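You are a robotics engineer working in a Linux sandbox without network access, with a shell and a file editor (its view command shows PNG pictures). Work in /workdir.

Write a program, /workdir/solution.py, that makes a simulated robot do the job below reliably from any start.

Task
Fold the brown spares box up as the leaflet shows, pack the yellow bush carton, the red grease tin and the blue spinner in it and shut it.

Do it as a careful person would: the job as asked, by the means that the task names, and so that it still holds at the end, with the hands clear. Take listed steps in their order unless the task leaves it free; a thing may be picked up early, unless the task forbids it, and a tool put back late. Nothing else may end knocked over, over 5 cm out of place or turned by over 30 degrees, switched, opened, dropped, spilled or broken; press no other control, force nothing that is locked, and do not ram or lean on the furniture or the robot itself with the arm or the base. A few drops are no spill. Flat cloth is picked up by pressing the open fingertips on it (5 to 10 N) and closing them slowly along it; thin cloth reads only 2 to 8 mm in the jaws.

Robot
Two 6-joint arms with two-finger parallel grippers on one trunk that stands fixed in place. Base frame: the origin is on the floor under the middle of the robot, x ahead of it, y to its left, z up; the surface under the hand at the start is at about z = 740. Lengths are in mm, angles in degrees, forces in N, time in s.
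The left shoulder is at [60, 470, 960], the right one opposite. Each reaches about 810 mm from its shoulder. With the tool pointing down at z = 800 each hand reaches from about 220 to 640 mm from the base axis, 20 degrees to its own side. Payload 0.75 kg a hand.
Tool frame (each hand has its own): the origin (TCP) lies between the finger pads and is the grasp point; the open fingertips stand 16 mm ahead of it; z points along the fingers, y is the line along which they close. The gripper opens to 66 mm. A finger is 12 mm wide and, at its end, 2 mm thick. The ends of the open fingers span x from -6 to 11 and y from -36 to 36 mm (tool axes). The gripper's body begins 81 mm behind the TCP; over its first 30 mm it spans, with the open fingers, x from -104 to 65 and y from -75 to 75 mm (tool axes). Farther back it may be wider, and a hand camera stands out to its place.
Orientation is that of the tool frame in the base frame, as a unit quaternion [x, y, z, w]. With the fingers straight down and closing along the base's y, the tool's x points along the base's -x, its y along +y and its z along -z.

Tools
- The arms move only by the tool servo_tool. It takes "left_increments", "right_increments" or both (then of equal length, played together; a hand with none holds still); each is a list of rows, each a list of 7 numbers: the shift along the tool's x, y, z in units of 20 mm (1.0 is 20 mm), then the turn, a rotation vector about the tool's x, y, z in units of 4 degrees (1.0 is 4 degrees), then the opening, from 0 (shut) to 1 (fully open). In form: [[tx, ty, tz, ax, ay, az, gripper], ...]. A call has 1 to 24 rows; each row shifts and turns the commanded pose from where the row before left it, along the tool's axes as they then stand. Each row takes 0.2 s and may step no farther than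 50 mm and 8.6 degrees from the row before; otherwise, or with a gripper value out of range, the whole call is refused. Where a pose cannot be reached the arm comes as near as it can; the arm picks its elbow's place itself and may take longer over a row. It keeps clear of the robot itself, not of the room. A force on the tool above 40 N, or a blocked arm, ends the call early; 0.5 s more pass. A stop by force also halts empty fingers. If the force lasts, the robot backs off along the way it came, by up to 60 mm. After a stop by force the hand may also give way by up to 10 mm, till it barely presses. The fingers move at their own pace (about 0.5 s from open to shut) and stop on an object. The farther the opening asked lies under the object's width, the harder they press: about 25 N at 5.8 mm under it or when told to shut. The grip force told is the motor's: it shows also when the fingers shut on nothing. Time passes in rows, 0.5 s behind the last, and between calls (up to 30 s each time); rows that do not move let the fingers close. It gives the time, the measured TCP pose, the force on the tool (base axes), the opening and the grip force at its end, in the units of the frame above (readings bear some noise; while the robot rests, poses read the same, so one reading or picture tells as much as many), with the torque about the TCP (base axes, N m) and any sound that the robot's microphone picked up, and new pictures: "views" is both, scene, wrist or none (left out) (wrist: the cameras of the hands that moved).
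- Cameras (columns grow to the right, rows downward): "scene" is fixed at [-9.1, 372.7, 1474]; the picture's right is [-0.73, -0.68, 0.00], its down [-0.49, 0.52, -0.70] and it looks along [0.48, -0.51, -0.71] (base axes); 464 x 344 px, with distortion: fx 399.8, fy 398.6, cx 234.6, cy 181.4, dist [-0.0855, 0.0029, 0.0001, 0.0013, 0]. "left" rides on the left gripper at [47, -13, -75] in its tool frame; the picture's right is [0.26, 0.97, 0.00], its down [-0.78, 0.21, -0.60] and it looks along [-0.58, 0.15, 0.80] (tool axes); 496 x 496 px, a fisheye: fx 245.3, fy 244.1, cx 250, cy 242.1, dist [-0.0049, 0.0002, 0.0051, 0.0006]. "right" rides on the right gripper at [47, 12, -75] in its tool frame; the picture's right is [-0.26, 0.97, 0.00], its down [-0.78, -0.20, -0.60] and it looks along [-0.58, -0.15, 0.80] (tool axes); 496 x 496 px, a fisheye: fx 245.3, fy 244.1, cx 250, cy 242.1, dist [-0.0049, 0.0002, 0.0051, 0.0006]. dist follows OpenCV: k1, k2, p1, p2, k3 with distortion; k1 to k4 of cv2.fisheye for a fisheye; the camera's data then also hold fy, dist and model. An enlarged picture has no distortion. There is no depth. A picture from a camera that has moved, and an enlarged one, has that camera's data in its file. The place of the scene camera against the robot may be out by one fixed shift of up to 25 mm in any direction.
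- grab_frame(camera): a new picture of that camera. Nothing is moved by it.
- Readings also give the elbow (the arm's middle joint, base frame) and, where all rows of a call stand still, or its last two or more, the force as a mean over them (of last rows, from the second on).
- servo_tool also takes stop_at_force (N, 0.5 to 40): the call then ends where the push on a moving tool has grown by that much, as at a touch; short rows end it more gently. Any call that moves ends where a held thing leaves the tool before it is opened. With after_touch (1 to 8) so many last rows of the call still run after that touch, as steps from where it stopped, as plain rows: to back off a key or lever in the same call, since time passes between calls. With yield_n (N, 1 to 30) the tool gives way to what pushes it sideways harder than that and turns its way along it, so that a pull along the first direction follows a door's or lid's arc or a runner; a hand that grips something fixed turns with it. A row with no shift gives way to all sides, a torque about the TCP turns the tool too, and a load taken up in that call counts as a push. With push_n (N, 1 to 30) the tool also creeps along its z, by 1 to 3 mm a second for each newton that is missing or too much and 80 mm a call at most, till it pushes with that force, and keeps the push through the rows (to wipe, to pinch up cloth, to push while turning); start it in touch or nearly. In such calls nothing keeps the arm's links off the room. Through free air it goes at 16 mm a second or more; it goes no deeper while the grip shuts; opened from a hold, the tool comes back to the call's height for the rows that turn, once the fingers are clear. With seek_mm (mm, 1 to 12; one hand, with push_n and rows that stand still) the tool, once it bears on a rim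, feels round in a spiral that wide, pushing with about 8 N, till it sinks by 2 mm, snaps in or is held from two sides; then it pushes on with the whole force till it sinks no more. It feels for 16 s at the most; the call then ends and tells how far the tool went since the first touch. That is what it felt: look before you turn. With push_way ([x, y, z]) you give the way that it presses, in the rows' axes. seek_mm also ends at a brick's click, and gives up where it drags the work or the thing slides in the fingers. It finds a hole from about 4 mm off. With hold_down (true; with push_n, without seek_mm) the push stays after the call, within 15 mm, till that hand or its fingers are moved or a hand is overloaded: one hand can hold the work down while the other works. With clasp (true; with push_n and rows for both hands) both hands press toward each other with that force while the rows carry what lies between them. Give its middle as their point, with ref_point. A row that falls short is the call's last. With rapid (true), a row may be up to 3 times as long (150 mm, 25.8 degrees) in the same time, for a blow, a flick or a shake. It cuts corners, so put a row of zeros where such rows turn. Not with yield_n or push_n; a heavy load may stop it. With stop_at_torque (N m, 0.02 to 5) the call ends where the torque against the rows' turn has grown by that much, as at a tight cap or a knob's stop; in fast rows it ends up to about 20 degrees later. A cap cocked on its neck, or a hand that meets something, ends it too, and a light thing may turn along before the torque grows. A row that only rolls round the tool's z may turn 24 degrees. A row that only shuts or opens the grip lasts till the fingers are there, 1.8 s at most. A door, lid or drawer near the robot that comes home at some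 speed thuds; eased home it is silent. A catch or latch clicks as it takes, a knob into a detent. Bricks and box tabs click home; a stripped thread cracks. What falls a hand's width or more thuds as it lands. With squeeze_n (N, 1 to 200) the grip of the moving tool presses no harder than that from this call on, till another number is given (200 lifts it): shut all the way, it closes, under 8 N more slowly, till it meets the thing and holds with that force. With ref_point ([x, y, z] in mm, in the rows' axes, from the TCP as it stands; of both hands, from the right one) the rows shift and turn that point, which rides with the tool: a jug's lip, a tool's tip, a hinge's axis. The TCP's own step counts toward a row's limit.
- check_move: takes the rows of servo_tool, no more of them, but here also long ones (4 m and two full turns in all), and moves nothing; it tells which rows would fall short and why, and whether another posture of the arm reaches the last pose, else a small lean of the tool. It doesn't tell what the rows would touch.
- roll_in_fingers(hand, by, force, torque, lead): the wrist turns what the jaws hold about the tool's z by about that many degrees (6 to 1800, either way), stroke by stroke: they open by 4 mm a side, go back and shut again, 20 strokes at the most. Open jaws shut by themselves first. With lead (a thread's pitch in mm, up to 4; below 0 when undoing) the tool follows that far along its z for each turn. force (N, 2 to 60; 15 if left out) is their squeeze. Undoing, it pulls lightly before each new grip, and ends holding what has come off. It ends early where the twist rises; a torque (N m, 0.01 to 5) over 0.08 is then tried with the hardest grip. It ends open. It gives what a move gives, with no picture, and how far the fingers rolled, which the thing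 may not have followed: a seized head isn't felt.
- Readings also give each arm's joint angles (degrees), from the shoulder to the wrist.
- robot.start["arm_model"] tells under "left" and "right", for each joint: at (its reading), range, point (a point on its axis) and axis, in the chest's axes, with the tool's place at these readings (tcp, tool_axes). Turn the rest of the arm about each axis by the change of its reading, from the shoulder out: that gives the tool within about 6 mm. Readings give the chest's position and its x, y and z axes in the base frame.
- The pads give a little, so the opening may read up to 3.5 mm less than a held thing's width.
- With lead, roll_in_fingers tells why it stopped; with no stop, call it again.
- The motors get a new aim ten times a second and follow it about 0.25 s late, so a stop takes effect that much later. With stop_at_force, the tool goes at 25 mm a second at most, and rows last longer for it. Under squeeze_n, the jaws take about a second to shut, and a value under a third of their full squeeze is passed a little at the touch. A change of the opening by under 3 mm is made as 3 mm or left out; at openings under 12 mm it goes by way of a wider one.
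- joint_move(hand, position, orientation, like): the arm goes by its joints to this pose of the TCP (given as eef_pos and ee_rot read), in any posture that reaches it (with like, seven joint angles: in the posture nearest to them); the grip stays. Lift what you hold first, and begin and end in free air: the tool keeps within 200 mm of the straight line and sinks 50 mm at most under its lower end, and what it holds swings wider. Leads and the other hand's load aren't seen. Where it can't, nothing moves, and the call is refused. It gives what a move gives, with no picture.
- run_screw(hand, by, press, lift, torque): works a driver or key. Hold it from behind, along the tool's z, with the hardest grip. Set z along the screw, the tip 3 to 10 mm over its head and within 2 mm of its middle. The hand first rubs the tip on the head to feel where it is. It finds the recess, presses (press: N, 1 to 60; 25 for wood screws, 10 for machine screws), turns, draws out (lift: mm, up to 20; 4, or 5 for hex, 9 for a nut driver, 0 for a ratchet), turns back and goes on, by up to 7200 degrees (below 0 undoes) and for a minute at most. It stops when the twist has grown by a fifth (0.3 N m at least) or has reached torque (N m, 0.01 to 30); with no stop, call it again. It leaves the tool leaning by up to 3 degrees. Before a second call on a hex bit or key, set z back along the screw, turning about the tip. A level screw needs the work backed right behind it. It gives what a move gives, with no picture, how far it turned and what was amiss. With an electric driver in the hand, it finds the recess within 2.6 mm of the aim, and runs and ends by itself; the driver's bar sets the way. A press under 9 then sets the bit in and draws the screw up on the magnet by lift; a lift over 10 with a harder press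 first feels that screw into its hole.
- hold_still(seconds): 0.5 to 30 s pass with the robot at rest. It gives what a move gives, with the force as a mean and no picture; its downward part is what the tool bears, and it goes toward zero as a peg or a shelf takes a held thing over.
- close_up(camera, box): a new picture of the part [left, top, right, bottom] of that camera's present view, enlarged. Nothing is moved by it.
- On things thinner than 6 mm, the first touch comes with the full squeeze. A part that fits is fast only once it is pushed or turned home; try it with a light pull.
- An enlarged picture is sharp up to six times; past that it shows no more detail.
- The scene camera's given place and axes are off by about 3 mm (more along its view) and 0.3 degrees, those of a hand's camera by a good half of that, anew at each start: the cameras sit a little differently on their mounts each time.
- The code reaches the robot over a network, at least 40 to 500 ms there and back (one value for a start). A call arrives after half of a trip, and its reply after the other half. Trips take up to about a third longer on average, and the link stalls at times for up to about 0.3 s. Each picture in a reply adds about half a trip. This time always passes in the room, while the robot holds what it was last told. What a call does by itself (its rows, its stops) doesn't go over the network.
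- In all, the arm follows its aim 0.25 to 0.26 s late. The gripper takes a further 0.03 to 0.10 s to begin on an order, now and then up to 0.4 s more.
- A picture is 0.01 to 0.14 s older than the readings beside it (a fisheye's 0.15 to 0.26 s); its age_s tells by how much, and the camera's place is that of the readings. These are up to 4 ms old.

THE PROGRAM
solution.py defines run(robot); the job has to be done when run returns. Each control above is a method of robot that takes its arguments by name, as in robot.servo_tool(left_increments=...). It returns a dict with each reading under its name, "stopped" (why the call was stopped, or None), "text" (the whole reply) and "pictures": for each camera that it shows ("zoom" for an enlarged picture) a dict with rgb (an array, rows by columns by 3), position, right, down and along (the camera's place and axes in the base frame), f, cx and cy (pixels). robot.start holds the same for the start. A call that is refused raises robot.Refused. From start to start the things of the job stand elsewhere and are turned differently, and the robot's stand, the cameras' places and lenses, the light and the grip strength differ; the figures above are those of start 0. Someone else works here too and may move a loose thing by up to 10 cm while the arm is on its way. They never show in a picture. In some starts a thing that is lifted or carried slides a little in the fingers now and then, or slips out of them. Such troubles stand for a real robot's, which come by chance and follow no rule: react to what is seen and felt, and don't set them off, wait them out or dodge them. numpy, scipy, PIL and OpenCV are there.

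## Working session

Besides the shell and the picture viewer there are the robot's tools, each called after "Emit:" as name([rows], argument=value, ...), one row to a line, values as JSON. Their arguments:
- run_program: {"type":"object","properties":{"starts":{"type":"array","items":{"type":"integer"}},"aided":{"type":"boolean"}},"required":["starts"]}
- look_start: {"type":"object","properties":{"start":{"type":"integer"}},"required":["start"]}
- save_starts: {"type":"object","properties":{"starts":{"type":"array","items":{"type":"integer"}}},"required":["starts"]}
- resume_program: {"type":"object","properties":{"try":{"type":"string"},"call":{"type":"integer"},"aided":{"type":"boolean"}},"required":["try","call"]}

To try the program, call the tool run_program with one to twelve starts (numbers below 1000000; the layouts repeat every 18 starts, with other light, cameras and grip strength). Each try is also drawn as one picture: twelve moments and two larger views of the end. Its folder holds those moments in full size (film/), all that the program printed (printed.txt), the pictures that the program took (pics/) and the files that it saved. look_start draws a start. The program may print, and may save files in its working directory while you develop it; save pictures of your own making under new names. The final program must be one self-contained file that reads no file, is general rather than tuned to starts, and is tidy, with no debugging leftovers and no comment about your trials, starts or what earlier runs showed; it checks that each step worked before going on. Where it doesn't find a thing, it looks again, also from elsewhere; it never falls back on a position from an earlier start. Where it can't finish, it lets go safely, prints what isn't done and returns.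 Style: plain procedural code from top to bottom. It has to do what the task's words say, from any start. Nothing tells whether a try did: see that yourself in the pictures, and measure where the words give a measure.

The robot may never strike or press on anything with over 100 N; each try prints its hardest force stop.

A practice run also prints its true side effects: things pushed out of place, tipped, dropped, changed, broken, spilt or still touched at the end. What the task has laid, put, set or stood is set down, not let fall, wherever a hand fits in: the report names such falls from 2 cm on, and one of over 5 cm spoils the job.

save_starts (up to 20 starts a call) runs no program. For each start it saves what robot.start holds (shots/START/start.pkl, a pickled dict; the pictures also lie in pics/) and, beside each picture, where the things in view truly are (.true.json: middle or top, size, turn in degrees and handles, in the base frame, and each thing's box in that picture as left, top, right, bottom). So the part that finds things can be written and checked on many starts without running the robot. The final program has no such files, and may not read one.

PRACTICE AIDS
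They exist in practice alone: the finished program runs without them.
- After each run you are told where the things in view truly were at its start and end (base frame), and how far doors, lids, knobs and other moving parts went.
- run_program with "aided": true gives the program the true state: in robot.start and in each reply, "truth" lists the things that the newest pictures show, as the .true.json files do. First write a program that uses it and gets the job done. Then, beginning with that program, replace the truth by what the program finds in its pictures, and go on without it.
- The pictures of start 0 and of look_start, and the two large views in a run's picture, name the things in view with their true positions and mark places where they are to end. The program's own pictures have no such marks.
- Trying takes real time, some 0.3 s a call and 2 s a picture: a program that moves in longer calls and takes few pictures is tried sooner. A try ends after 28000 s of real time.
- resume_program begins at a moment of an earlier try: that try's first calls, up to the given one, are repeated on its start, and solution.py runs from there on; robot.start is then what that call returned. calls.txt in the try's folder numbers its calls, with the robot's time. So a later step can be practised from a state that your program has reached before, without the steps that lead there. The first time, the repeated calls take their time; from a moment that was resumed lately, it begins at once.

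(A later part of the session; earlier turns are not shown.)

```bash
cd /workdir && wc -l src/*.py && cat src/a_motion.py
```

```text
  428 src/a_motion.py
  321 src/b_vision.py
  180 src/c_look.py
  335 src/d_things.py
  498 src/e_fold.py
   66 src/f_run.py
 1828 total
"""Folds the brown spares box from its flat blank, packs the carton, the tin and the spinner, and shuts it.

Lengths are in mm, angles in degrees, forces in N. A pose is a pair (position, axes). The box frame has its
origin in the middle of the box's floor, x toward the far side, y toward the front wall and z up. Hands are
steered by the point between their fingertips, and in the box frame unless another frame is given.
"""
import re

import cv2
import numpy as np
from scipy.optimize import least_squares
from scipy.spatial.transform import Rotation

X, Y, Z = np.eye(3)
ROOM = (np.zeros(3), np.eye(3))
HANDS = ('left', 'right')
TABLE_TOP = 740.0
BOARD_TOP = 748.0

LINK = {}
ARM = {}
BOX = {}


class Trouble(Exception):
    """A step did not go as it should."""


def need(condition, complaint):
    if not condition:
        raise Trouble(complaint)


# ---------------------------------------------------------------- geometry

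def sin(angle):
    return np.sin(np.radians(angle))


def cos(angle):
    return np.cos(np.radians(angle))


def vec(*parts):
    return np.array(parts, float)


def length(vector):
    return np.linalg.norm(vector)


def unit(vector):
    return vector / length(vector)


def rotation(vector):
    return cv2.Rodrigues(np.radians(vector))[0]


def rot(axis, angle):
    return rotation(unit(axis) * angle)


def angle_about(axis, start, end):
    return np.degrees(np.arctan2(np.cross(start, end) @ axis, start @ end))


def heading(axes):
    return np.degrees(np.arctan2(axes[1, 0], axes[0, 0]))


def down(lean=0, spin=0):
    """Tool axes with the fingers down, spun about the upright and then leaned about x."""
    return rot(X, lean) @ rot(Z, spin) @ np.diag([-1.0, 1.0, -1.0])


def compose(frame, pose):
    return frame[0] + frame[1] @ pose[0], frame[1] @ pose[1]


def within(frame, pose):
    return frame[1].T @ (pose[0] - frame[0]), frame[1].T @ pose[1]


def flat_pose(x, y, yaw, z=0.0):
    return vec(x, y, z), rot(Z, yaw)


def difference(pose, other):
    """The shift and the rotation vector that lead from other to pose."""
    return np.r_[pose[0] - other[0], Rotation.from_matrix(pose[1] @ other[1].T).as_rotvec(degrees=True)]


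def shifted(pose, change):
    return pose[0] + change[:3], rotation(change[3:]) @ pose[1]


# ---------------------------------------------------------------- the arms

SHOULDER = {'left': vec(60, 470, 960), 'right': vec(60, -470, 960)}
UPPER_ARM, FOREARM, WRIST = 306.0, 300.0, 200.0
TIP = vec(3.5, 0, 16)
OPEN = 66.0
HAND_CORNERS = np.array([(x, y, -97) for x in (-33, 27) for y in (-75, 75)] + [(62, 0, -86), (-115, 0, -100)], float)
# the front and the top of the robot's own platform, with a margin
PLATFORM = (192, 868)
STIFFNESS = vec(75, 280, 215, 78, 37, 10.4)
# What is learnt of each arm from its pictures, with the spread to expect: the zeros of the six joints,
# the place of the shoulder, and the shift and turn of the camera on its mount.
ERROR_SPREAD = np.repeat([2.0, 1.5, 1.5, 0.2], [6, 3, 3, 3])


def upper_joints(hand, wrist):
    """The elbow's place and axis and the forearm's direction for a place of the wrist."""
    reach = wrist - SHOULDER[hand]
    axis = unit(np.cross(Z, reach))
    span = min(length(reach), UPPER_ARM + FOREARM - 1)
    rise = np.degrees(np.arccos((UPPER_ARM ** 2 + span ** 2 - FOREARM ** 2) / (2 * UPPER_ARM * span)))
    elbow = SHOULDER[hand] + UPPER_ARM * rot(axis, -rise) @ unit(reach)
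    return elbow, axis, unit(wrist - elbow)


def joint_axes(hand, pose):
    """A point on each joint's axis, and the axes, for a pose of the TCP."""
    fingers = pose[1][:, 2]
    wrist = pose[0] - WRIST * fingers
    elbow, axis, forearm = upper_joints(hand, wrist)
    return (np.array([SHOULDER[hand], SHOULDER[hand], elbow, wrist, wrist, wrist]),
            np.array([Z, axis, axis, forearm, unit(np.cross(forearm, fingers)), fingers]))


def tcp_of(pose):
    return pose[0] - pose[1] @ TIP, pose[1]


def posture(hand, pose):
    """The wrist's distance from the shoulder and its three angles, for a pose of the tip."""
    points, (_, _, elbow_axis, forearm, pitch_axis, fingers) = joint_axes(hand, tcp_of(pose))
    return vec(length(points[3] - points[0]), angle_about(forearm, elbow_axis, pitch_axis),
               angle_about(pitch_axis, forearm, fingers), angle_about(fingers, pitch_axis, pose[1][:, 1]))


def strain(hand, pose):
    """How far a pose of the tip lies outside the arm's easy range; 0 inside it."""
    span, twist, pitch, roll = posture(hand, pose)
    corners = pose[0] + HAND_CORNERS @ pose[1].T
    return np.maximum([245 - span, span - 565, abs(twist) - 160, pitch - 118, 15 - pitch, abs(roll) - 165,
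                       BOARD_TOP + 15 - corners[:, 2].min(), (PLATFORM - corners[:, ::2]).min(1).max()], 0).sum()


def jacobian(position, points, axes):
    return np.vstack([np.radians(np.cross(axes, position - points)).T, axes.T])


def in_joints(matrix, change):
    weights = vec(1, 1, 1, 4, 4, 4)
    matrix = matrix * weights[:, None]
    return np.linalg.solve(matrix.T @ matrix + 0.05 * np.eye(6), matrix.T @ (change * weights))


def weight_on_joints(position, points, axes):
    """The torque of the arm's own weight about each joint, in rough units."""
    middles = np.array([points[0] + points[2], points[2] + points[3], points[3] + position]) / 2
    masses = vec(1, 1, 1.2)
    return vec(*[masses[first:] @ (np.cross(middles[first:] - point, Z) @ axis) / 1000
                 for first, point, axis in zip((0, 0, 1, 2, 2, 2), points, axes)])


def play_and_sag(position, points, axes):
    """How far each joint trails its command from friction, and how far it sags under the arm's weight."""
    _, shoulder, elbow = weight_on_joints(position, points, axes)[:3]
    return (vec(0.12, 0.16 + 0.67 * abs(shoulder), 0.2 + 0.52 * abs(elbow), 0.18, 0.22, 0.19),
            vec(0, 1.08 * shoulder - 0.13, 0.58 * elbow, 0, 0, 0))


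def lead_for_load(pose, points, axes, load):
    """How far each joint's command must lead for the tip to exert this force and torque (N mm)."""
    tip = pose[0] + pose[1] @ TIP
    return np.degrees((np.cross(axes, tip - points) @ load[:3] + axes @ load[3:]) / 1000 / STIFFNESS)


def true_pose(read, points, axes, errors):
    position, frame = read
    for point, axis, angle in zip(points[::-1], axes[::-1], errors[5::-1]):
        turn = rotation(axis * angle)
        position, frame = point + turn @ (position - point), turn @ frame
    return position + errors[6:9], frame


def as_true(hand, read):
    return true_pose(read, *joint_axes(hand, read), ARM[hand]['errors'])


def as_read(hand, pose):
    read = pose
    for _ in range(3):
        found = as_true(hand, read)
        read = read[0] + pose[0] - found[0], pose[1] @ found[1].T @ read[1]
    return read


# ---------------------------------------------------------------- moving

def call(control, **arguments):
    reply = getattr(LINK['robot'], control)(**arguments)
    if 'left_eef_pos' in reply:
        LINK['reply'] = reply
    LINK['clicks'] += reply['text'].count('click')
    return reply


def reading(hand):
    reply = LINK['reply']
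    return vec(*reply[hand + '_eef_pos']), Rotation.from_quat(reply[hand + '_ee_rot']).as_matrix()


def gap(hand):
    return LINK['reply'][hand + '_finger_gap']


def tip(hand, frame=None):
    return within(frame or BOX['frame'], compose(as_true(hand, reading(hand)), (TIP, np.eye(3))))


def wait(seconds):
    call('hold_still', seconds=seconds)


def play(commands, **options):
    """Sends commands (position, axes, opening), one a row. Gives why and where it was stopped, or None."""
    for first in range(0, len(next(iter(commands.values()))), 24):
        rows = {hand + '_increments': [] for hand in commands}
        for hand, path in commands.items():
            arm = ARM[hand]
            for position, axes, arm['opening'] in path[first:first + 24]:
                change = difference((position, axes), arm['command'])
                change /= max(1, length(change[:3]) / 49, length(change[3:]) / 8.5)
                local = change.reshape(2, 3) @ arm['command'][1] / [[20], [4]]
                rows[hand + '_increments'].append([*local.ravel().tolist(), float(np.clip(arm['opening'] / OPEN, 0, 1))])
                arm['command'] = shifted(arm['command'], change)
        reply = call('servo_tool', **rows, **options)
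        if reply['stopped']:
            for hand in HANDS:
                pose = reading(hand)
                joints = joint_axes(hand, pose)
                ARM[hand].update(command=shifted(pose, 0.9 * jacobian(pose[0], *joints) @ play_and_sag(pose[0], *joints)[1]),
                                 anchored=False)
            row = re.search(r'stopped in row (\d+)', reply['text'])
            return reply['text'], first + (int(row[1]) - 1 if row else 0)
        need('out of reach' not in reply['text'], 'a pose was out of reach')
    return None


def anchor(hand):
    """Rows only add to the command, which is not known exactly at first or after a stop; this sets it outright."""
    if not ARM[hand]['anchored']:
        position, axes = ARM[hand]['command']
        call('joint_move', hand=hand, position=position.tolist(), orientation=Rotation.from_matrix(axes).as_quat().tolist(),
             like=list(LINK['reply'][hand + '_joint angles']))
        ARM[hand]['anchored'] = True


def commands_for(hand, path):
    """The commands that make the soft, sticking joints carry the tip along a path of (position, axes, opening, load)."""
    arm = ARM[hand]
    last = reading(hand)
    joints = joint_axes(hand, last)
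    slack, sag = play_and_sag(last[0], *joints)
    lead = in_joints(jacobian(last[0], *joints), difference(arm['command'], last))
    lead = np.clip(lead - lead_for_load(last, *joints, arm['load']) - sag, -slack - 0.7, slack + 0.7)
    commands = []
    for position, axes, opening, load in path:
        pose = as_read(hand, tcp_of((position, axes)))
        joints = joint_axes(hand, pose)
        matrix = jacobian(pose[0], *joints)
        motion = in_joints(matrix, difference(pose, last))
        slack, sag = play_and_sag(pose[0], *joints)
        slack *= np.interp(-load[2], [6, 12], [1, 0])
        lead = np.where(motion > 0, np.maximum(lead, np.minimum(lead + 8 * motion, slack)),
                        np.minimum(lead, np.maximum(lead + 8 * motion, -slack)))
        lead += (np.clip(lead, -slack, slack) - lead) * (np.minimum(abs(motion), 1) if load[2] > -6 else 1)
        commands.append((*shifted(pose, matrix @ (lead + sag + lead_for_load(pose, *joints, load))), opening))
        last = pose
    arm['load'] = path[-1][3]
    return commands


def filled_in(waypoint, last, frame):
    """A waypoint in the base frame, with what it leaves out taken from the last one."""
    position, axes, opening, load = (*waypoint, None, None, None, None)[:4]
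    return (last[0] if position is None else frame[0] + frame[1] @ position,
            last[1] if axes is None else frame[1] @ axes,
            last[2] if opening is None else opening,
            last[3] if load is None else (np.r_[load, 0, 0, 0][:6].reshape(2, 3) @ frame[1].T).ravel())


def present(hand):
    return (*tip(hand, ROOM), ARM[hand]['opening'], ARM[hand]['load'])


def move(waypoints, frame=None, step=30, turn=6.5, rest=1, **options):
    """Leads each hand's tip through its waypoints (position, axes, opening, load to exert)."""
    last = {hand: present(hand) for hand in waypoints}
    paths = {hand: [] for hand in waypoints}
    for stage in zip(*waypoints.values()):
        goals = {hand: filled_in(point, last[hand], frame or BOX['frame']) for hand, point in zip(waypoints, stage)}
        changes = {hand: difference(goals[hand], last[hand]) for hand in goals}
        count = int(np.ceil(max(max(length(c[:3]) / step, length(c[3:]) / turn, 1) for c in changes.values())))
        for hand, (_, _, opening, load) in last.items():
            paths[hand] += [(*shifted(last[hand], changes[hand] * share), opening + (goals[hand][2] - opening) * share,
                             load + (goals[hand][3] - load) * share) for share in np.arange(1, count + 1) / count]
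        last = goals
    for _ in range(6):
        commands = {hand: commands_for(hand, path) for hand, path in paths.items()}
        stop = play({hand: rows + rows[-1:] * rest for hand, rows in commands.items()}, **options)
        if stop is None:
            return
        need('left the tool' in stop[0], 'a hand met something in its way')
        need(not any(ARM[hand]['carries'] for hand in paths), 'a thing slipped out of the fingers')
        paths = {hand: path[min(stop[1], len(path) - 1):] for hand, path in paths.items()}
        for hand in HANDS:
            if hand not in paths and ARM[hand]['load'].any():
                paths[hand] = [present(hand)] * len(next(iter(paths.values())))
    raise Trouble('a move was stopped again and again')


def along(hand, waypoints, **options):
    move({hand: waypoints}, **options)


def to(hand, position=None, axes=None, opening=None, load=None, **options):
    move({hand: [(position, axes, opening, load)]}, **options)


def settle(hand, position, axes, tolerance=0.8, repeats=3, frame=None, step=30):
    """Goes to a pose, and again while the tip rests off it."""
    for _ in range(repeats + 1):
        to(hand, position, axes, frame=frame, step=step)
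        error = difference(tip(hand, frame), (position, axes))
        if length(error[:3]) < tolerance and length(error[3:]) < tolerance / 2:
            return


def travel(hand, position, axes, opening=None, frame=None):
    """Takes the tip straight through free air while the three wrist joints turn evenly."""
    anchor(hand)
    start, goal = tip(hand, ROOM), compose(frame or BOX['frame'], (position, axes))
    first, last = posture(hand, start)[1:], posture(hand, goal)[1:]
    count = int(max(length(goal[0] - start[0]) / 38, length(difference(goal, start)[3:]) / 6.5, abs(last - first).max() / 7)) + 1
    path, axes = [], start[1]
    for share in np.arange(1, count) / count:
        position = start[0] + (goal[0] - start[0]) * share
        twist, pitch, roll = first + (last - first) * share
        for _ in range(6):
            _, elbow_axis, forearm = upper_joints(hand, position - axes @ (TIP + WRIST * Z))
            pitch_axis = rot(forearm, twist) @ elbow_axis
            fingers = rot(pitch_axis, pitch) @ forearm
            closing = rot(fingers, roll) @ pitch_axis
            wanted = np.column_stack([np.cross(closing, fingers), closing, fingers])
            axes = rotation(0.6 * difference((position, wanted), (position, axes))[3:]) @ axes
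        path.append((position, axes, opening))
    along(hand, path + [(*goal, opening)], frame=ROOM, step=45, turn=8)


def grip(hand, opening, squeeze=200, rows=4):
    """Moves only the fingers."""
    if play({hand: [(*ARM[hand]['command'], opening)] * rows}, squeeze_n=squeeze):
        move({each: [()] for each in HANDS if each == hand or ARM[each]['load'].any()})


def force_at(offset, force):
    return np.r_[force, np.cross(offset, force)]


def touch_down(hand, spot, axes, force):
    """Sets the shut fingers on a spot from above and presses. Gives the spot as the tip should read it, and how much higher it does."""
    spot = spot + 5 * abs(axes[2, 0]) * Z
    travel(hand, vec(*spot[:2], max(spot[2] + 40, 85)), axes, 0)
    to(hand, spot + 25 * Z, axes)
    settle(hand, spot + 6 * Z, axes, 1.5, step=10)
    to(hand, spot, axes, load=-5 * Z, step=3)
    to(hand, load=-force * Z, rest=2)
    return spot, tip(hand)[0][2] - spot[2]


def press(hand, spot, axes, force=26):
    """Keeps the box pressed down at a spot."""
    need(abs(touch_down(hand, spot, axes, force)[1]) < 6, 'the fingers did not come down on the box')


def lift_off(hand):
    """Takes the fingers off what they press on."""
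    if ARM[hand]['load'].any():
        to(hand, load=0 * Z)
        position, axes = tip(hand)
        to(hand, position - 25 * axes[:, 2] + 55 * Z)


def hand_axes(turn, lean):
    """Tool axes that close level, across the heading turn, and lean about the line of closing."""
    return rot(Z, turn) @ rot(Y, lean) @ down()


def shove(start, push):
    """Skims the right hand's shut fingers over the board. Tells whether they got all the way."""
    def trouble(axes):
        return sum(strain('right', compose(BOX['frame'], (position, axes))) for position in (start, start + push))

    leans = [vec(x, y, 0) for x in range(-42, 43, 6) for y in range(-42, 43, 6) if np.hypot(x, y) < 45]
    upright = hand_axes(angle_about(Z, X, push) + 180, 0)
    axes = rotation(min(leans, key=lambda lean: length(lean) + 3 * trouble(rotation(lean) @ upright))) @ upright
    if trouble(axes) > 25:
        return False
    start, excess = touch_down('right', start, axes, 7)
    start[2] += excess * (abs(excess) < 4) + 1
    to('right', start + 6 * Z - 4 * unit(push), axes, load=0 * Z)
    lift = 0
    for way in np.linspace(0, length(push), int(length(push) / 10) + 2):
        to('right', start + unit(push) * way + lift * Z, axes, step=5)
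        offset = tip('right')[0] - start
        lag = way - offset @ unit(push)
        if lag > 12:
            break
        lift += 1 if lag > 4 else -0.6 * offset[2]
    position = tip('right')[0] - 6 * unit(push)
    along('right', [(position + 4 * Z, axes), (position + 70 * Z,)])
    return lag <= 12
```

```bash
cd /workdir && cat src/e_fold.py
```

```text
# ---------------------------------------------------------------- folding

SIDE_HEIGHT = 50.8
CLEAR_OF_LID = (vec(0, 81.5, 53), down(-35))
FRONT_SEATED = {'front wall': 90, 'wall top': 83, 'inner wall': 96, 'near side': 89, 'far side': 89,
                'near front ear': 90, 'far front ear': 90}
LID_SHUT = {'back wall': 88, 'lid': 90, 'tuck flap': 89}
FRONT_SPRUNG = {'front wall': 46, 'wall top': 56, 'inner wall': 59}


def on_panel(name, point, fingers, closing, changes):
    """A pose of the tip, given on the flat blank, as that panel carries it."""
    axes = np.column_stack([np.cross(closing, fingers), closing, fingers])
    return compose(panel_frames(angles_with(changes))[name], (vec(*point, 0), axes))


def holds_card(hand):
    return 1 < gap(hand) < 8


def crack_side(root, outward, axes, depth):
    """Starts a side's crease: one fingertip bears on the floor while the other, lower by depth, pinches the side's edge and lifts it.

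    Gives the angle at which the side should come to rest, by how long the pinch held.
    """
    hinge, inset, held, dip = np.cross(outward, Z), 11, 0, -np.degrees(depth / OPEN)

    def pose(lean, opening):
        return pivot + rot(hinge, lean) @ outward * opening / 2, rot(hinge, lean) @ axes

    def closing_line():
        closing = tip('right')[1][:, 1]
        return closing * np.sign(closing @ outward)

    pivot = root - inset * outward + (HALF + 5 * abs(axes[2, 0])) * Z
    bearing = force_at(-outward * OPEN / 2, -26 * Z)
    position, tilted = pose(dip, OPEN)
    travel('right', position + 70 * Z, tilted, OPEN)
    settle('right', position + 4 * Z, tilted, repeats=4)
    along('right', [(position, tilted), (position, tilted, None, 0.3 * bearing), (position, tilted, None, bearing)], step=2)
    for _ in range(4):
        excess = -closing_line()[2] * OPEN - depth
        if abs(excess) < 0.3:
            break
        tilted = rot(hinge, 0.8 * np.degrees(excess / OPEN)) @ tilted
        to('right', position, tilted)
    pinch = SIDE_HEIGHT + inset - 0.5
    pivot = tip('right')[0] - closing_line() * OPEN / 2
    position = pose(dip, pinch)[0]
    to('right', position, tilted, 0, bearing + force_at(0 * Z, -3.2 * outward), squeeze_n=10, rest=4)
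    if abs(gap('right') - pinch) < 6:
        pinch = gap('right')
        pivot, inset = tip('right')[0] - closing_line() * pinch / 2, pinch - SIDE_HEIGHT + 0.5
        for lean in range(2, 35, 4):
            ease, turn = np.interp(lean, [14, 24], [1, 0.8]), rot(hinge, lean)
            position, tilted = pose(lean, inset * cos(lean) + np.sqrt(SIDE_HEIGHT ** 2 - (inset * sin(lean + 2)) ** 2) - 0.5)
            lifting = force_at(turn @ outward * OPEN / 2, turn @ (np.interp(lean, [-2, 12, 25], [0, 6, 3]) * Z - 4 * ease * outward))
            to('right', position, tilted, 0, bearing * ease + lifting, rest=0)
            if gap('right') < SIDE_HEIGHT - 1:
                break
            held = lean
    position = position + closing_line() * ((OPEN - pinch) / 2 + 1)
    ARM['right']['opening'] = OPEN
    along('right', [(position, tilted, OPEN, 0.3 * bearing), (position + 3 * Z, tilted, OPEN, 0 * Z),
                    (position - 20 * tilted[:, 2] + 10 * Z, tilted), (position + 60 * Z, axes)], squeeze_n=200)
    return 0.8 * (held - 11)


def sweep_side(root, outward, axes, start, end, lean, dwell):
    """Gets one open finger under a raised side's edge and sweeps the side over."""
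    hinge, opening = np.cross(outward, Z), 60
    depth = min(11, SIDE_HEIGHT * sin(start) - 1.5)

    def pose(fold):
        turn = rot(hinge, fold)
        pad = turn @ outward * SIDE_HEIGHT - depth * (rot(hinge, -lean - 5) @ Z if fold < 85 - lean else turn @ outward)
        return (root + pad - HALF * turn @ Z - rot(hinge, -lean) @ outward * opening / 2 + 6 * abs(axes[2, 0]) * Z,
                rot(hinge, -lean) @ axes, opening)

    position, tilted, _ = pose(start)
    travel('right', position + 14 * outward + 60 * Z, tilted, opening)
    to('right', position + 14 * outward + 25 * Z, tilted)
    settle('right', position + 9 * outward, tilted, 1.5, 1)
    settle('right', position + 3 * outward, tilted, 1.2, 2, step=3)
    to('right', position, tilted, load=-3 * outward, step=2, rest=2)
    folds = np.r_[np.arange(start, 45, 3), np.linspace(max(start, 45), end, int((end - max(start, 45)) / 6) + 2)]
    along('right', [(*pose(fold), rot(hinge, fold) @ (3 * Z - np.interp(fold, [30, 60], [5, 0]) * outward)) for fold in folds])
    if dwell:
        to('right', *pose(end))
        wait(dwell)
    along('right', [(*pose(fold), 0 * Z) for fold in np.linspace(end, 70, 8)] + [(pose(70)[0] + 45 * Z,)])


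def fold_side(side):
    name = SIDE[side] + ' side'
    root, lean, spot, holder = (vec(81.5, -55, 0), 22, (-35, 50), -30) if side > 0 else (vec(-81.5, -45, 0), 8, (45, 50), -35)
    look('right')
    press('left', vec(*spot, HALF), down(holder))
    look('right')
    axes, end = down(lean + 4 * (side > 0), 90 * side), 149
    for deeper in (0, 0.4, 0, 0.8, -0.4) * 3:
        start = angle(name)
        if start > 83 or start > 79 and end > 155:
            lift_off('left')
            return
        if start < 8:
            BOX['angles'][name] = max(start, crack_side(root, side * X, down(lean, 90 * side), 2.2 - 0.2 * side + deeper))
            look('right', name)
        elif start < 45:
            expect({name: 58})
            sweep_side(root, side * X, axes, max(start - 4, 7), 120, 8, 0)
            look('right', name)
            if angle(name) < 38:
                BOX['angles'][name] = 0
        else:
            expect({name: 86, SIDE[side] + ' front ear': 3 * side - 6, SIDE[side] + ' back ear': 3 * side - 6})
            sweep_side(root, side * X, axes, start - 6, end, 1, 12)
            look('right', name)
            end = min(end + 4, 157)
    raise Trouble('the ' + name + ' does not stand')


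def fold_sides():
    for side in SIDE:
        if angle(SIDE[side] + ' side') < 80:
            fold_side(side)


def fold_ear(hand, side, end):
    """Takes an ear from above, turns it well past its place, and lets it come back."""
    name = SIDE[side] + (' front ear' if end > 0 else ' back ear')

    def pose(fold):
        position, axes = on_panel(name, (side * 112.5, end * 119.5), -side * X, -end * Z, {name: fold})
        toward = within(BOX['frame'], (SHOULDER[hand], np.eye(3)))[0] - position
        return position, rot(np.cross(Z, toward), 3 * (side > 0)) @ axes

    for _ in range(3):
        if angle(name) > 80:
            return
        position, axes = pose(angle(name))
        travel(hand, position + 70 * Z, axes, 30)
        settle(hand, position + 31 * Z, axes, 2)
        settle(hand, position, axes, repeats=1, step=10)
        grip(hand, 0, 16, 5)
        need(holds_card(hand), 'the ' + name + ' is not in the fingers')
        expect({name: 88})
        along(hand, [pose(fold) for fold in np.linspace(angle(name), 70, 10)])
        along(hand, [pose(fold) for fold in np.linspace(76, 149, 12)])
        wait(12)
        along(hand, [pose(fold) for fold in np.linspace(149, 88, 8)])
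        grip(hand, 20, rows=2)
        to(hand, pose(88)[0] + 60 * Z)
        look(hand)
    need(angle(name) > 80, 'the ' + name + ' does not stay folded')


def fold_front_ears():
    look('left')
    press('right', vec(0, -62, HALF), down(38))
    look('left')
    fold_ear('left', -1, 1)
    fold_ear('left', 1, 1)
    lift_off('right')


def hold_by_front(spot, axes):
    """The left hand presses on the top of the front wall, slightly inward so that the box does not tip."""
    lift_off('left')
    spot, excess = touch_down('left', spot, axes, 12)
    if abs(excess) < 6:
        to('left', spot, axes, load=vec(0, -3, -24), rest=2)
    need(length(tip('left')[0] - spot) < 7, 'the fingers did not come down on the front wall')


def fold_back_ears():
    look('right')
    hold_by_front(vec(0, 80, 50), down(-45, -90))
    look('right')
    fold_ear('right', -1, -1)
    fold_ear('right', 1, -1)
    lift_off('left')


def slip_finger_under(hand, edge, end):
    """One hand tips the box up by its near side, so that the other gets a finger under the flat front or back."""
    lifter, spot, lean, rise, tipping = ('right', -20, 22, 20, rot(Y, -2) @ rot(X, 3.5)) if end > 0 else ('left', -40, -15, 12, rot(X, -4))
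    axes = down(-45 * end)
    lower = 30 * end * rot(X, -45 * end) @ Y
    travel(hand, vec(0, edge + 20 * end, 70) - lower, axes, 60)
    settle(hand, vec(0, edge + 15 * end, 4) - lower, axes, 1.5)
    fold = angle('near side')
    position, holding = vec(-81.5 - 28 * cos(fold), spot, 28 * sin(fold)), rot(Y, fold - 90) @ down(lean, 90 * end)
    travel(lifter, position + 70 * Z, holding, 30)
    settle(lifter, position + 35 * Z, holding, 2)
    settle(lifter, position, holding, repeats=1, step=10)
    grip(lifter, 0, 22, 5)
    need(holds_card(lifter), 'the near side is not in the fingers')
    to(lifter, position + rise * Z, tipping @ holding, step=5, turn=1)
    to(hand, vec(0, edge - 19 * end, 4) - lower, axes, step=8)
    to(lifter, position, holding, step=5, turn=1)
    grip(lifter, 24, rows=2)
    to(lifter, position + 60 * Z)


def front_pad(folds, distance, clearance):
    """A point outside the inner wall, that far from its crease, and the wall's direction, for the front's three angles."""
    total = np.cumsum(folds)
    steps = zip((*total, total[2] - 90), (51.3, 6.8, distance, clearance))
    return 86.5 * Y + sum(size * vec(0, cos(way), sin(way)) for way, size in steps), total[2]


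def raise_front():
    def pose(folds, push):
        pad, way = front_pad(folds, 34, 2)
        lean = np.interp(folds[0], [30, 86], [-45, -5])
        return pad - 30 * rot(X, lean) @ Y, down(lean), 60, push * rot(X, way) @ Z

    slip_finger_under('left', 195, 1)
    expect({'front wall': 4})
    look('right')
    press('right', vec(0, -30, HALF), down(38))
    expect({'front wall': 45, 'wall top': 3, 'inner wall': 3})
    for folds in ((8, 14, 22, 32), (42, 54, 66), (76, 86)):
        along('left', [pose((fold, 6, 5), 2) for fold in folds])
    wait(5)
    along('left', [pose((fold, 0, 0), 0) for fold in (75, 60, 45, 38)])
    position, axes = tip('left')
    along('left', [(position - 40 * axes[:, 2],), (vec(0, 200, 150),)])


def rolling_pose(folds, distance, lean, push, clearance=2.5, behind=np.inf):
    """One finger on the inner wall, that far from its crease; the other no farther out than behind."""
    pad, way = front_pad(folds, distance, clearance)
    opening = min(60, behind - pad[1])
    return pad + opening / 2 * rot(X, -lean) @ Y, down(-lean), opening, push * rot(X, way) @ Z * [0, way < 200, 1]


def roll_front():
    """Stands the front wall up against the ears and rolls its top over them."""
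    folds = [angle(name) for name in ('front wall', 'wall top', 'inner wall')]
    position, axes = rolling_pose(folds, 38, 30, 0, 12)[:2]
    travel('left', vec(0, position[1] + 40, 150), axes, 60)
    to('left', position + 40 * Y + 20 * Z, axes)
    settle('left', position, axes, 1.5)
    along('left', [rolling_pose((folds[0] + (88 - folds[0]) * share, 5, 5), 38, 30 - 10 * share, 2.5) for share in np.linspace(0, 1, 5)])
    for top in (14, 24, 36, 50, 65, 80, 92):
        to('left', *rolling_pose((90, top, 12), np.interp(top, [30, 90], [38, 30]), np.interp(top, [14, 80], [20, 0]), 3.5))


def regain_front():
    """Stands a front up again that was rolled and has sprung back: one finger behind the wall, the other over the inner wall."""
    def pose(fold, height, push=0):
        turn = rot(X, fold - 90)
        return 86.5 * Y + turn @ vec(0, -18, height), turn @ down(-15), 44, -push * turn @ Y

    start = angle('front wall') - 10
    travel('left', *pose(start + 10, 130)[:3])
    settle('left', *pose(start, 72)[:2], 2)
    along('left', [pose(start, 44)] + [pose(fold, 44, 2.5) for fold in np.linspace(start + 10, 89, 8)], step=10)


def turn_inner_wall_down():
    """Turns the inner wall down, rocking the pinch so that its tabs ride over the floor toward their slots."""
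    for stage in (((22, 28), (34, 28)), ((44, 30), (54, 32)), ((62, 34),)):
        along('left', [rolling_pose((90, 92, inner), distance, 0, 4, behind=89) for inner, distance in stage], squeeze_n=25)
    to('left', vec(0, 76, 14), down(), 0, -5 * Z, rest=4, squeeze_n=200)
    rock_pinch(12)


def rock_pinch(width):
    def lean_by(lean):
        to('left', vec(0, 88, height) - gap('left') / 2 * rot(X, -lean) @ Y, down(-lean), 0, -5 * Z, rest=3)

    height = tip('left')[0][2]
    for lean in (3, 6, 9, 12, 15):
        lean_by(lean)
        if gap('left') < width:
            break
    lean_by(lean / 2)
    lean_by(0)


def pinch_low():
    """Takes a fresh, hard grip of the double wall just above the floor."""
    opening = gap('left') + 7
    to('left', load=0 * Z)
    grip('left', opening, 9, 3)
    to('left', vec(0, 89.5 - opening / 2, tip('left')[0][2]), down())
    to('left', vec(0, 89.5 - (opening + 4) / 2, 10), down(), opening + 4, step=3)
    to('left', vec(0, 83, 10), down(), 0, rest=5, squeeze_n=200)
    if gap('left') > 8.7:
        rock_pinch(10)


def seat_front():
    """Slides the pinched inner wall down, then presses on the wall's top, till both tabs have clicked into their slots."""
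    for regrips in (2, 1, 0):
        to('left', vec(0, 83.1, tip('left')[0][2]), down(), 0, -5 * Z, squeeze_n=9, rest=3)
        for force in (12, 19):
            if LINK['clicks'] < 2:
                to('left', vec(0, 83.1, tip('left')[0][2] - 1), down(), 0, -force * Z, rest=2)
        if LINK['clicks'] >= 2 or not regrips:
            break
        pinch_low()
    to('left', load=0 * Z)
    grip('left', 16, 9, 3)
    grip('left', 30, rows=3)
    to('left', vec(0, 83, 110))
    for x, force in ((0, 22), (-45, 26), (45, 26)):
        if LINK['clicks'] < 2:
            press('left', vec(x, 82, 54), down(0, -90), force)
            lift_off('left')


def fold_front():
    look('left')
    if angle('front wall') < 25:
        LINK['clicks'] = 0
        raise_front()
    else:
        press('right', vec(0, -30, HALF), down(38))
    for _ in range(4):
        look('left')
        need(angle('front wall') > 25, 'the front wall did not rise')
        expect(FRONT_SPRUNG)
        if angle('front wall') > 75:
            travel('left', vec(0, 80, 100), down(), 24)
            settle('left', vec(0, 80, 62), down())
            to('left', vec(0, 80, 24), step=8)
            pinch_low()
        else:
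            (regain_front if angle('wall top') > 30 else roll_front)()
            turn_inner_wall_down()
        BOX['angles'].update(FRONT_SEATED)
        seat_front()
        if LINK['clicks'] >= 2:
            BOX['expected'] = {}
            look('left')
            lift_off('right')
            return
    raise Trouble('the tabs of the inner wall did not click into their slots')


def fold_back():
    def pose(fold, push):
        lean = np.interp(fold, [30, 90], [45, 35])
        normal = vec(0, sin(fold), cos(fold))
        pad = -86.5 * Y + 238 * vec(0, -cos(fold), sin(fold)) + normal * (push * np.interp(fold, [0, 17, 90], [0, -40, -25]) - 2)
        return pad + 30 * rot(X, lean) @ Y, down(lean), 60, push * normal

    look('right')
    if angle('back wall') > 25:
        return
    slip_finger_under('right', -344, -1)
    expect({'back wall': 2})
    look('left')
    press('left', vec(0, 20, HALF), down(-22))
    expect({'back wall': 38})
    BOX['lid is up'] = True
    for folds in ((20, 26, 34, 44), (54, 66, 78), (88, 97, 102)):
        along('right', [pose(fold, 1) for fold in folds])
    wait(12)
    along('right', [pose(fold, 0) for fold in (80, 70, 60, 50, 44)])
    position, axes = tip('right')
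    along('right', [(position - 50 * axes[:, 2],), (vec(0, -340, 280),)])
    look('right')
    need(angle('back wall') > 25, 'the back wall did not rise')


def fold_wing(side):
    """Takes a wing from the lid's end and turns it well past square, with a fresh grip half way."""
    name = SIDE[side] + ' wing'
    backs, first_slant, slant, end = ((45, 58), 12, 33, 159) if side > 0 else ((60, 55), 22, 33, 159)

    def pose(fold, back, slant):
        return on_panel(name, (side * 113, -271), vec(sin(-side * slant), cos(slant), 0), Z, {name: fold, 'back wall': back, 'lid': 0})

    start, back = angle(name), angle('back wall')
    position, axes = pose(start, back, 0 if start < 50 else slant)
    travel('right', position - 120 * axes[:, 2], axes, 44)
    settle('right', position - 70 * axes[:, 2], axes, 2)
    to('right', position, axes, step=15)
    expect({name: 92, 'back wall': back})
    if start < 50:
        along('right', [(*pose(start, back + (backs[0] - back) * share, first_slant * share), 44 - 34 * share) for share in np.linspace(0, 1, 5)])
        settle('right', *pose(start, backs[0], first_slant), repeats=1)
        grip('right', 0, 20)
        need(holds_card('right'), 'the ' + name + ' is not in the fingers')
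        along('right', [pose(fold, backs[0], first_slant) for fold in np.linspace(start, 76, 11)])
        along('right', [(*pose(70, backs[0], first_slant), 8), pose(70, backs[0], slant)])
        settle('right', *pose(70, backs[0], slant), repeats=1)
    grip('right', 0)
    for folds in (np.linspace(76, 130, 9), (136, 142, 148), (152, end)):
        along('right', [pose(fold, np.interp(fold, [76, 150], backs), slant) for fold in folds])
    wait(9)
    along('right', [pose(end * (1 - 0.4 * share), backs[1] + (back + 6 - backs[1]) * share, slant) for share in np.linspace(0, 1, 9)])
    grip('right', 30, rows=2)
    position, axes = tip('right')
    to('right', position - 100 * axes[:, 2])
    look('right')


def fold_tuck():
    def pose(fold, back):
        return on_panel('tuck flap', (0, -328), vec(sin(15), cos(15), 0), Z, {'tuck flap': fold, 'back wall': back, 'lid': 0})

    start, back, end, low = angle('tuck flap'), angle('back wall'), 132, 26
    position, axes = pose(start, back)
    travel('right', position - 90 * axes[:, 2], axes, 44)
    settle('right', position - 30 * axes[:, 2], axes, 2)
    to('right', position, axes, step=15)
    grip('right', 0, 20)
    need(holds_card('right'), 'the tuck flap is not in the fingers')
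    expect({'tuck flap': 78, 'back wall': back})
    along('right', [pose(fold, back) for fold in np.linspace(start, 80, 12)])
    along('right', [pose(80 + (end - 80) * share, back + (low - back) * share) for share in np.linspace(0, 1, 9)])
    wait(8)
    along('right', [pose(end * (1 - 0.4 * share), low + (back + 4 - low) * share) for share in np.linspace(0, 1, 8)])
    grip('right', 30, rows=2)
    position, axes = tip('right')
    to('right', position - 50 * axes[:, 2])
    look('right')


def fold_lid_flaps():
    if not ARM['left']['load'].any():
        look('left')
        press('left', vec(0, 20, HALF), down(-22))
        expect({'back wall': angle('back wall')})
        look('right')
    for side in (1, -1):
        for _ in range(3):
            if angle(SIDE[side] + ' wing') < 86:
                fold_wing(side)
        need(angle(SIDE[side] + ' wing') >= 86, 'the ' + SIDE[side] + ' wing does not stay folded')
    hold_by_front(*CLEAR_OF_LID)
    for _ in range(3):
        if angle('tuck flap') < 68:
            fold_tuck()
    need(angle('tuck flap') >= 68, 'the tuck flap does not stay folded')


def check_packing():
    """Takes hold for shutting the lid, once the three things are seen to lie clear of where its flaps go."""
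    for checks in (2, 1, 0):
        look('left')
        hold_by_front(*CLEAR_OF_LID)
        expect({'back wall': angle('back wall')})
        view = look('right')
        if angle('lid') > 10 or not checks or all(seen_inside(view, name) and is_clear(name, 73) for name in THINGS):
            return
        pack_things()


def shut_lid():
    """The right hand pushes the lid over; the left guides the tuck flap in behind the front wall."""
    def pose(back, lid, push=1.0, clearance=2):
        origin, axes = panel_frames(angles_with({'back wall': back, 'lid': lid}))['lid']
        return (origin + axes @ vec(0, -273, -clearance), down(np.interp(back + lid, [40, 90, 130, 180], [84, 62, 48, 35])),
                0, push * axes @ Z)

    def push_to(*folds):
        along('right', [pose(90, fold, np.interp(fold, [70, 78], [1.5, 2])) for fold in folds])
        need(length(tip('right')[0] - pose(90, folds[-1])[0]) < 9, 'the lid caught on something')

    check_packing()
    back, lid = angle('back wall'), angle('lid')
    position, axes = pose(back, lid, 0, 14)[:2]
    travel('right', vec(0, -350, 260), down(55), 0)
    travel('right', position - 80 * Y + 20 * Z, axes)
    along('right', [(position - 60 * Y, axes), (position, axes)])
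    expect({'back wall': 54, 'lid': 52})
    along('right', [pose(fold, lid) for fold in np.linspace(back, 88, 9)])
    for folds in ((8, 16, 26), (32, 36), (40, 44), (48, 52)):
        if folds[0] > lid:
            push_to(*folds)
    to('left', load=0 * Z)
    along('left', [(vec(0, 100, 65),), (vec(0, 108, 82), down(-60))])
    push_to(60, 70)
    to('left', vec(0, 70, 80), down(-60), step=8)
    move({'left': [(vec(0, 74, 62), down(-60))], 'right': [pose(90, 78, 2)]}, step=5)
    need(length(tip('left')[0] - vec(0, 74, 62)) < 9, 'the tuck flap missed its place')
    to('left', vec(0, 130, 90), down(-60))
    push_to(83)
    for fold in (86, 87.5, 89, 90.5):
        if tip('right')[0][2] > 57.5:
            push_to(fold)
    to('right', tip('right')[0] + 30 * Z, load=0 * Z, step=5)
    BOX['angles'].update(LID_SHUT)
    rest('left')
    look('right')
    need(angle('back wall') + angle('lid') > 160, 'the lid sprang open')
    expect(LID_SHUT)
    look('right', 'right')
    need(angle('back wall') + angle('lid') > 172, 'the lid did not stay down')
```

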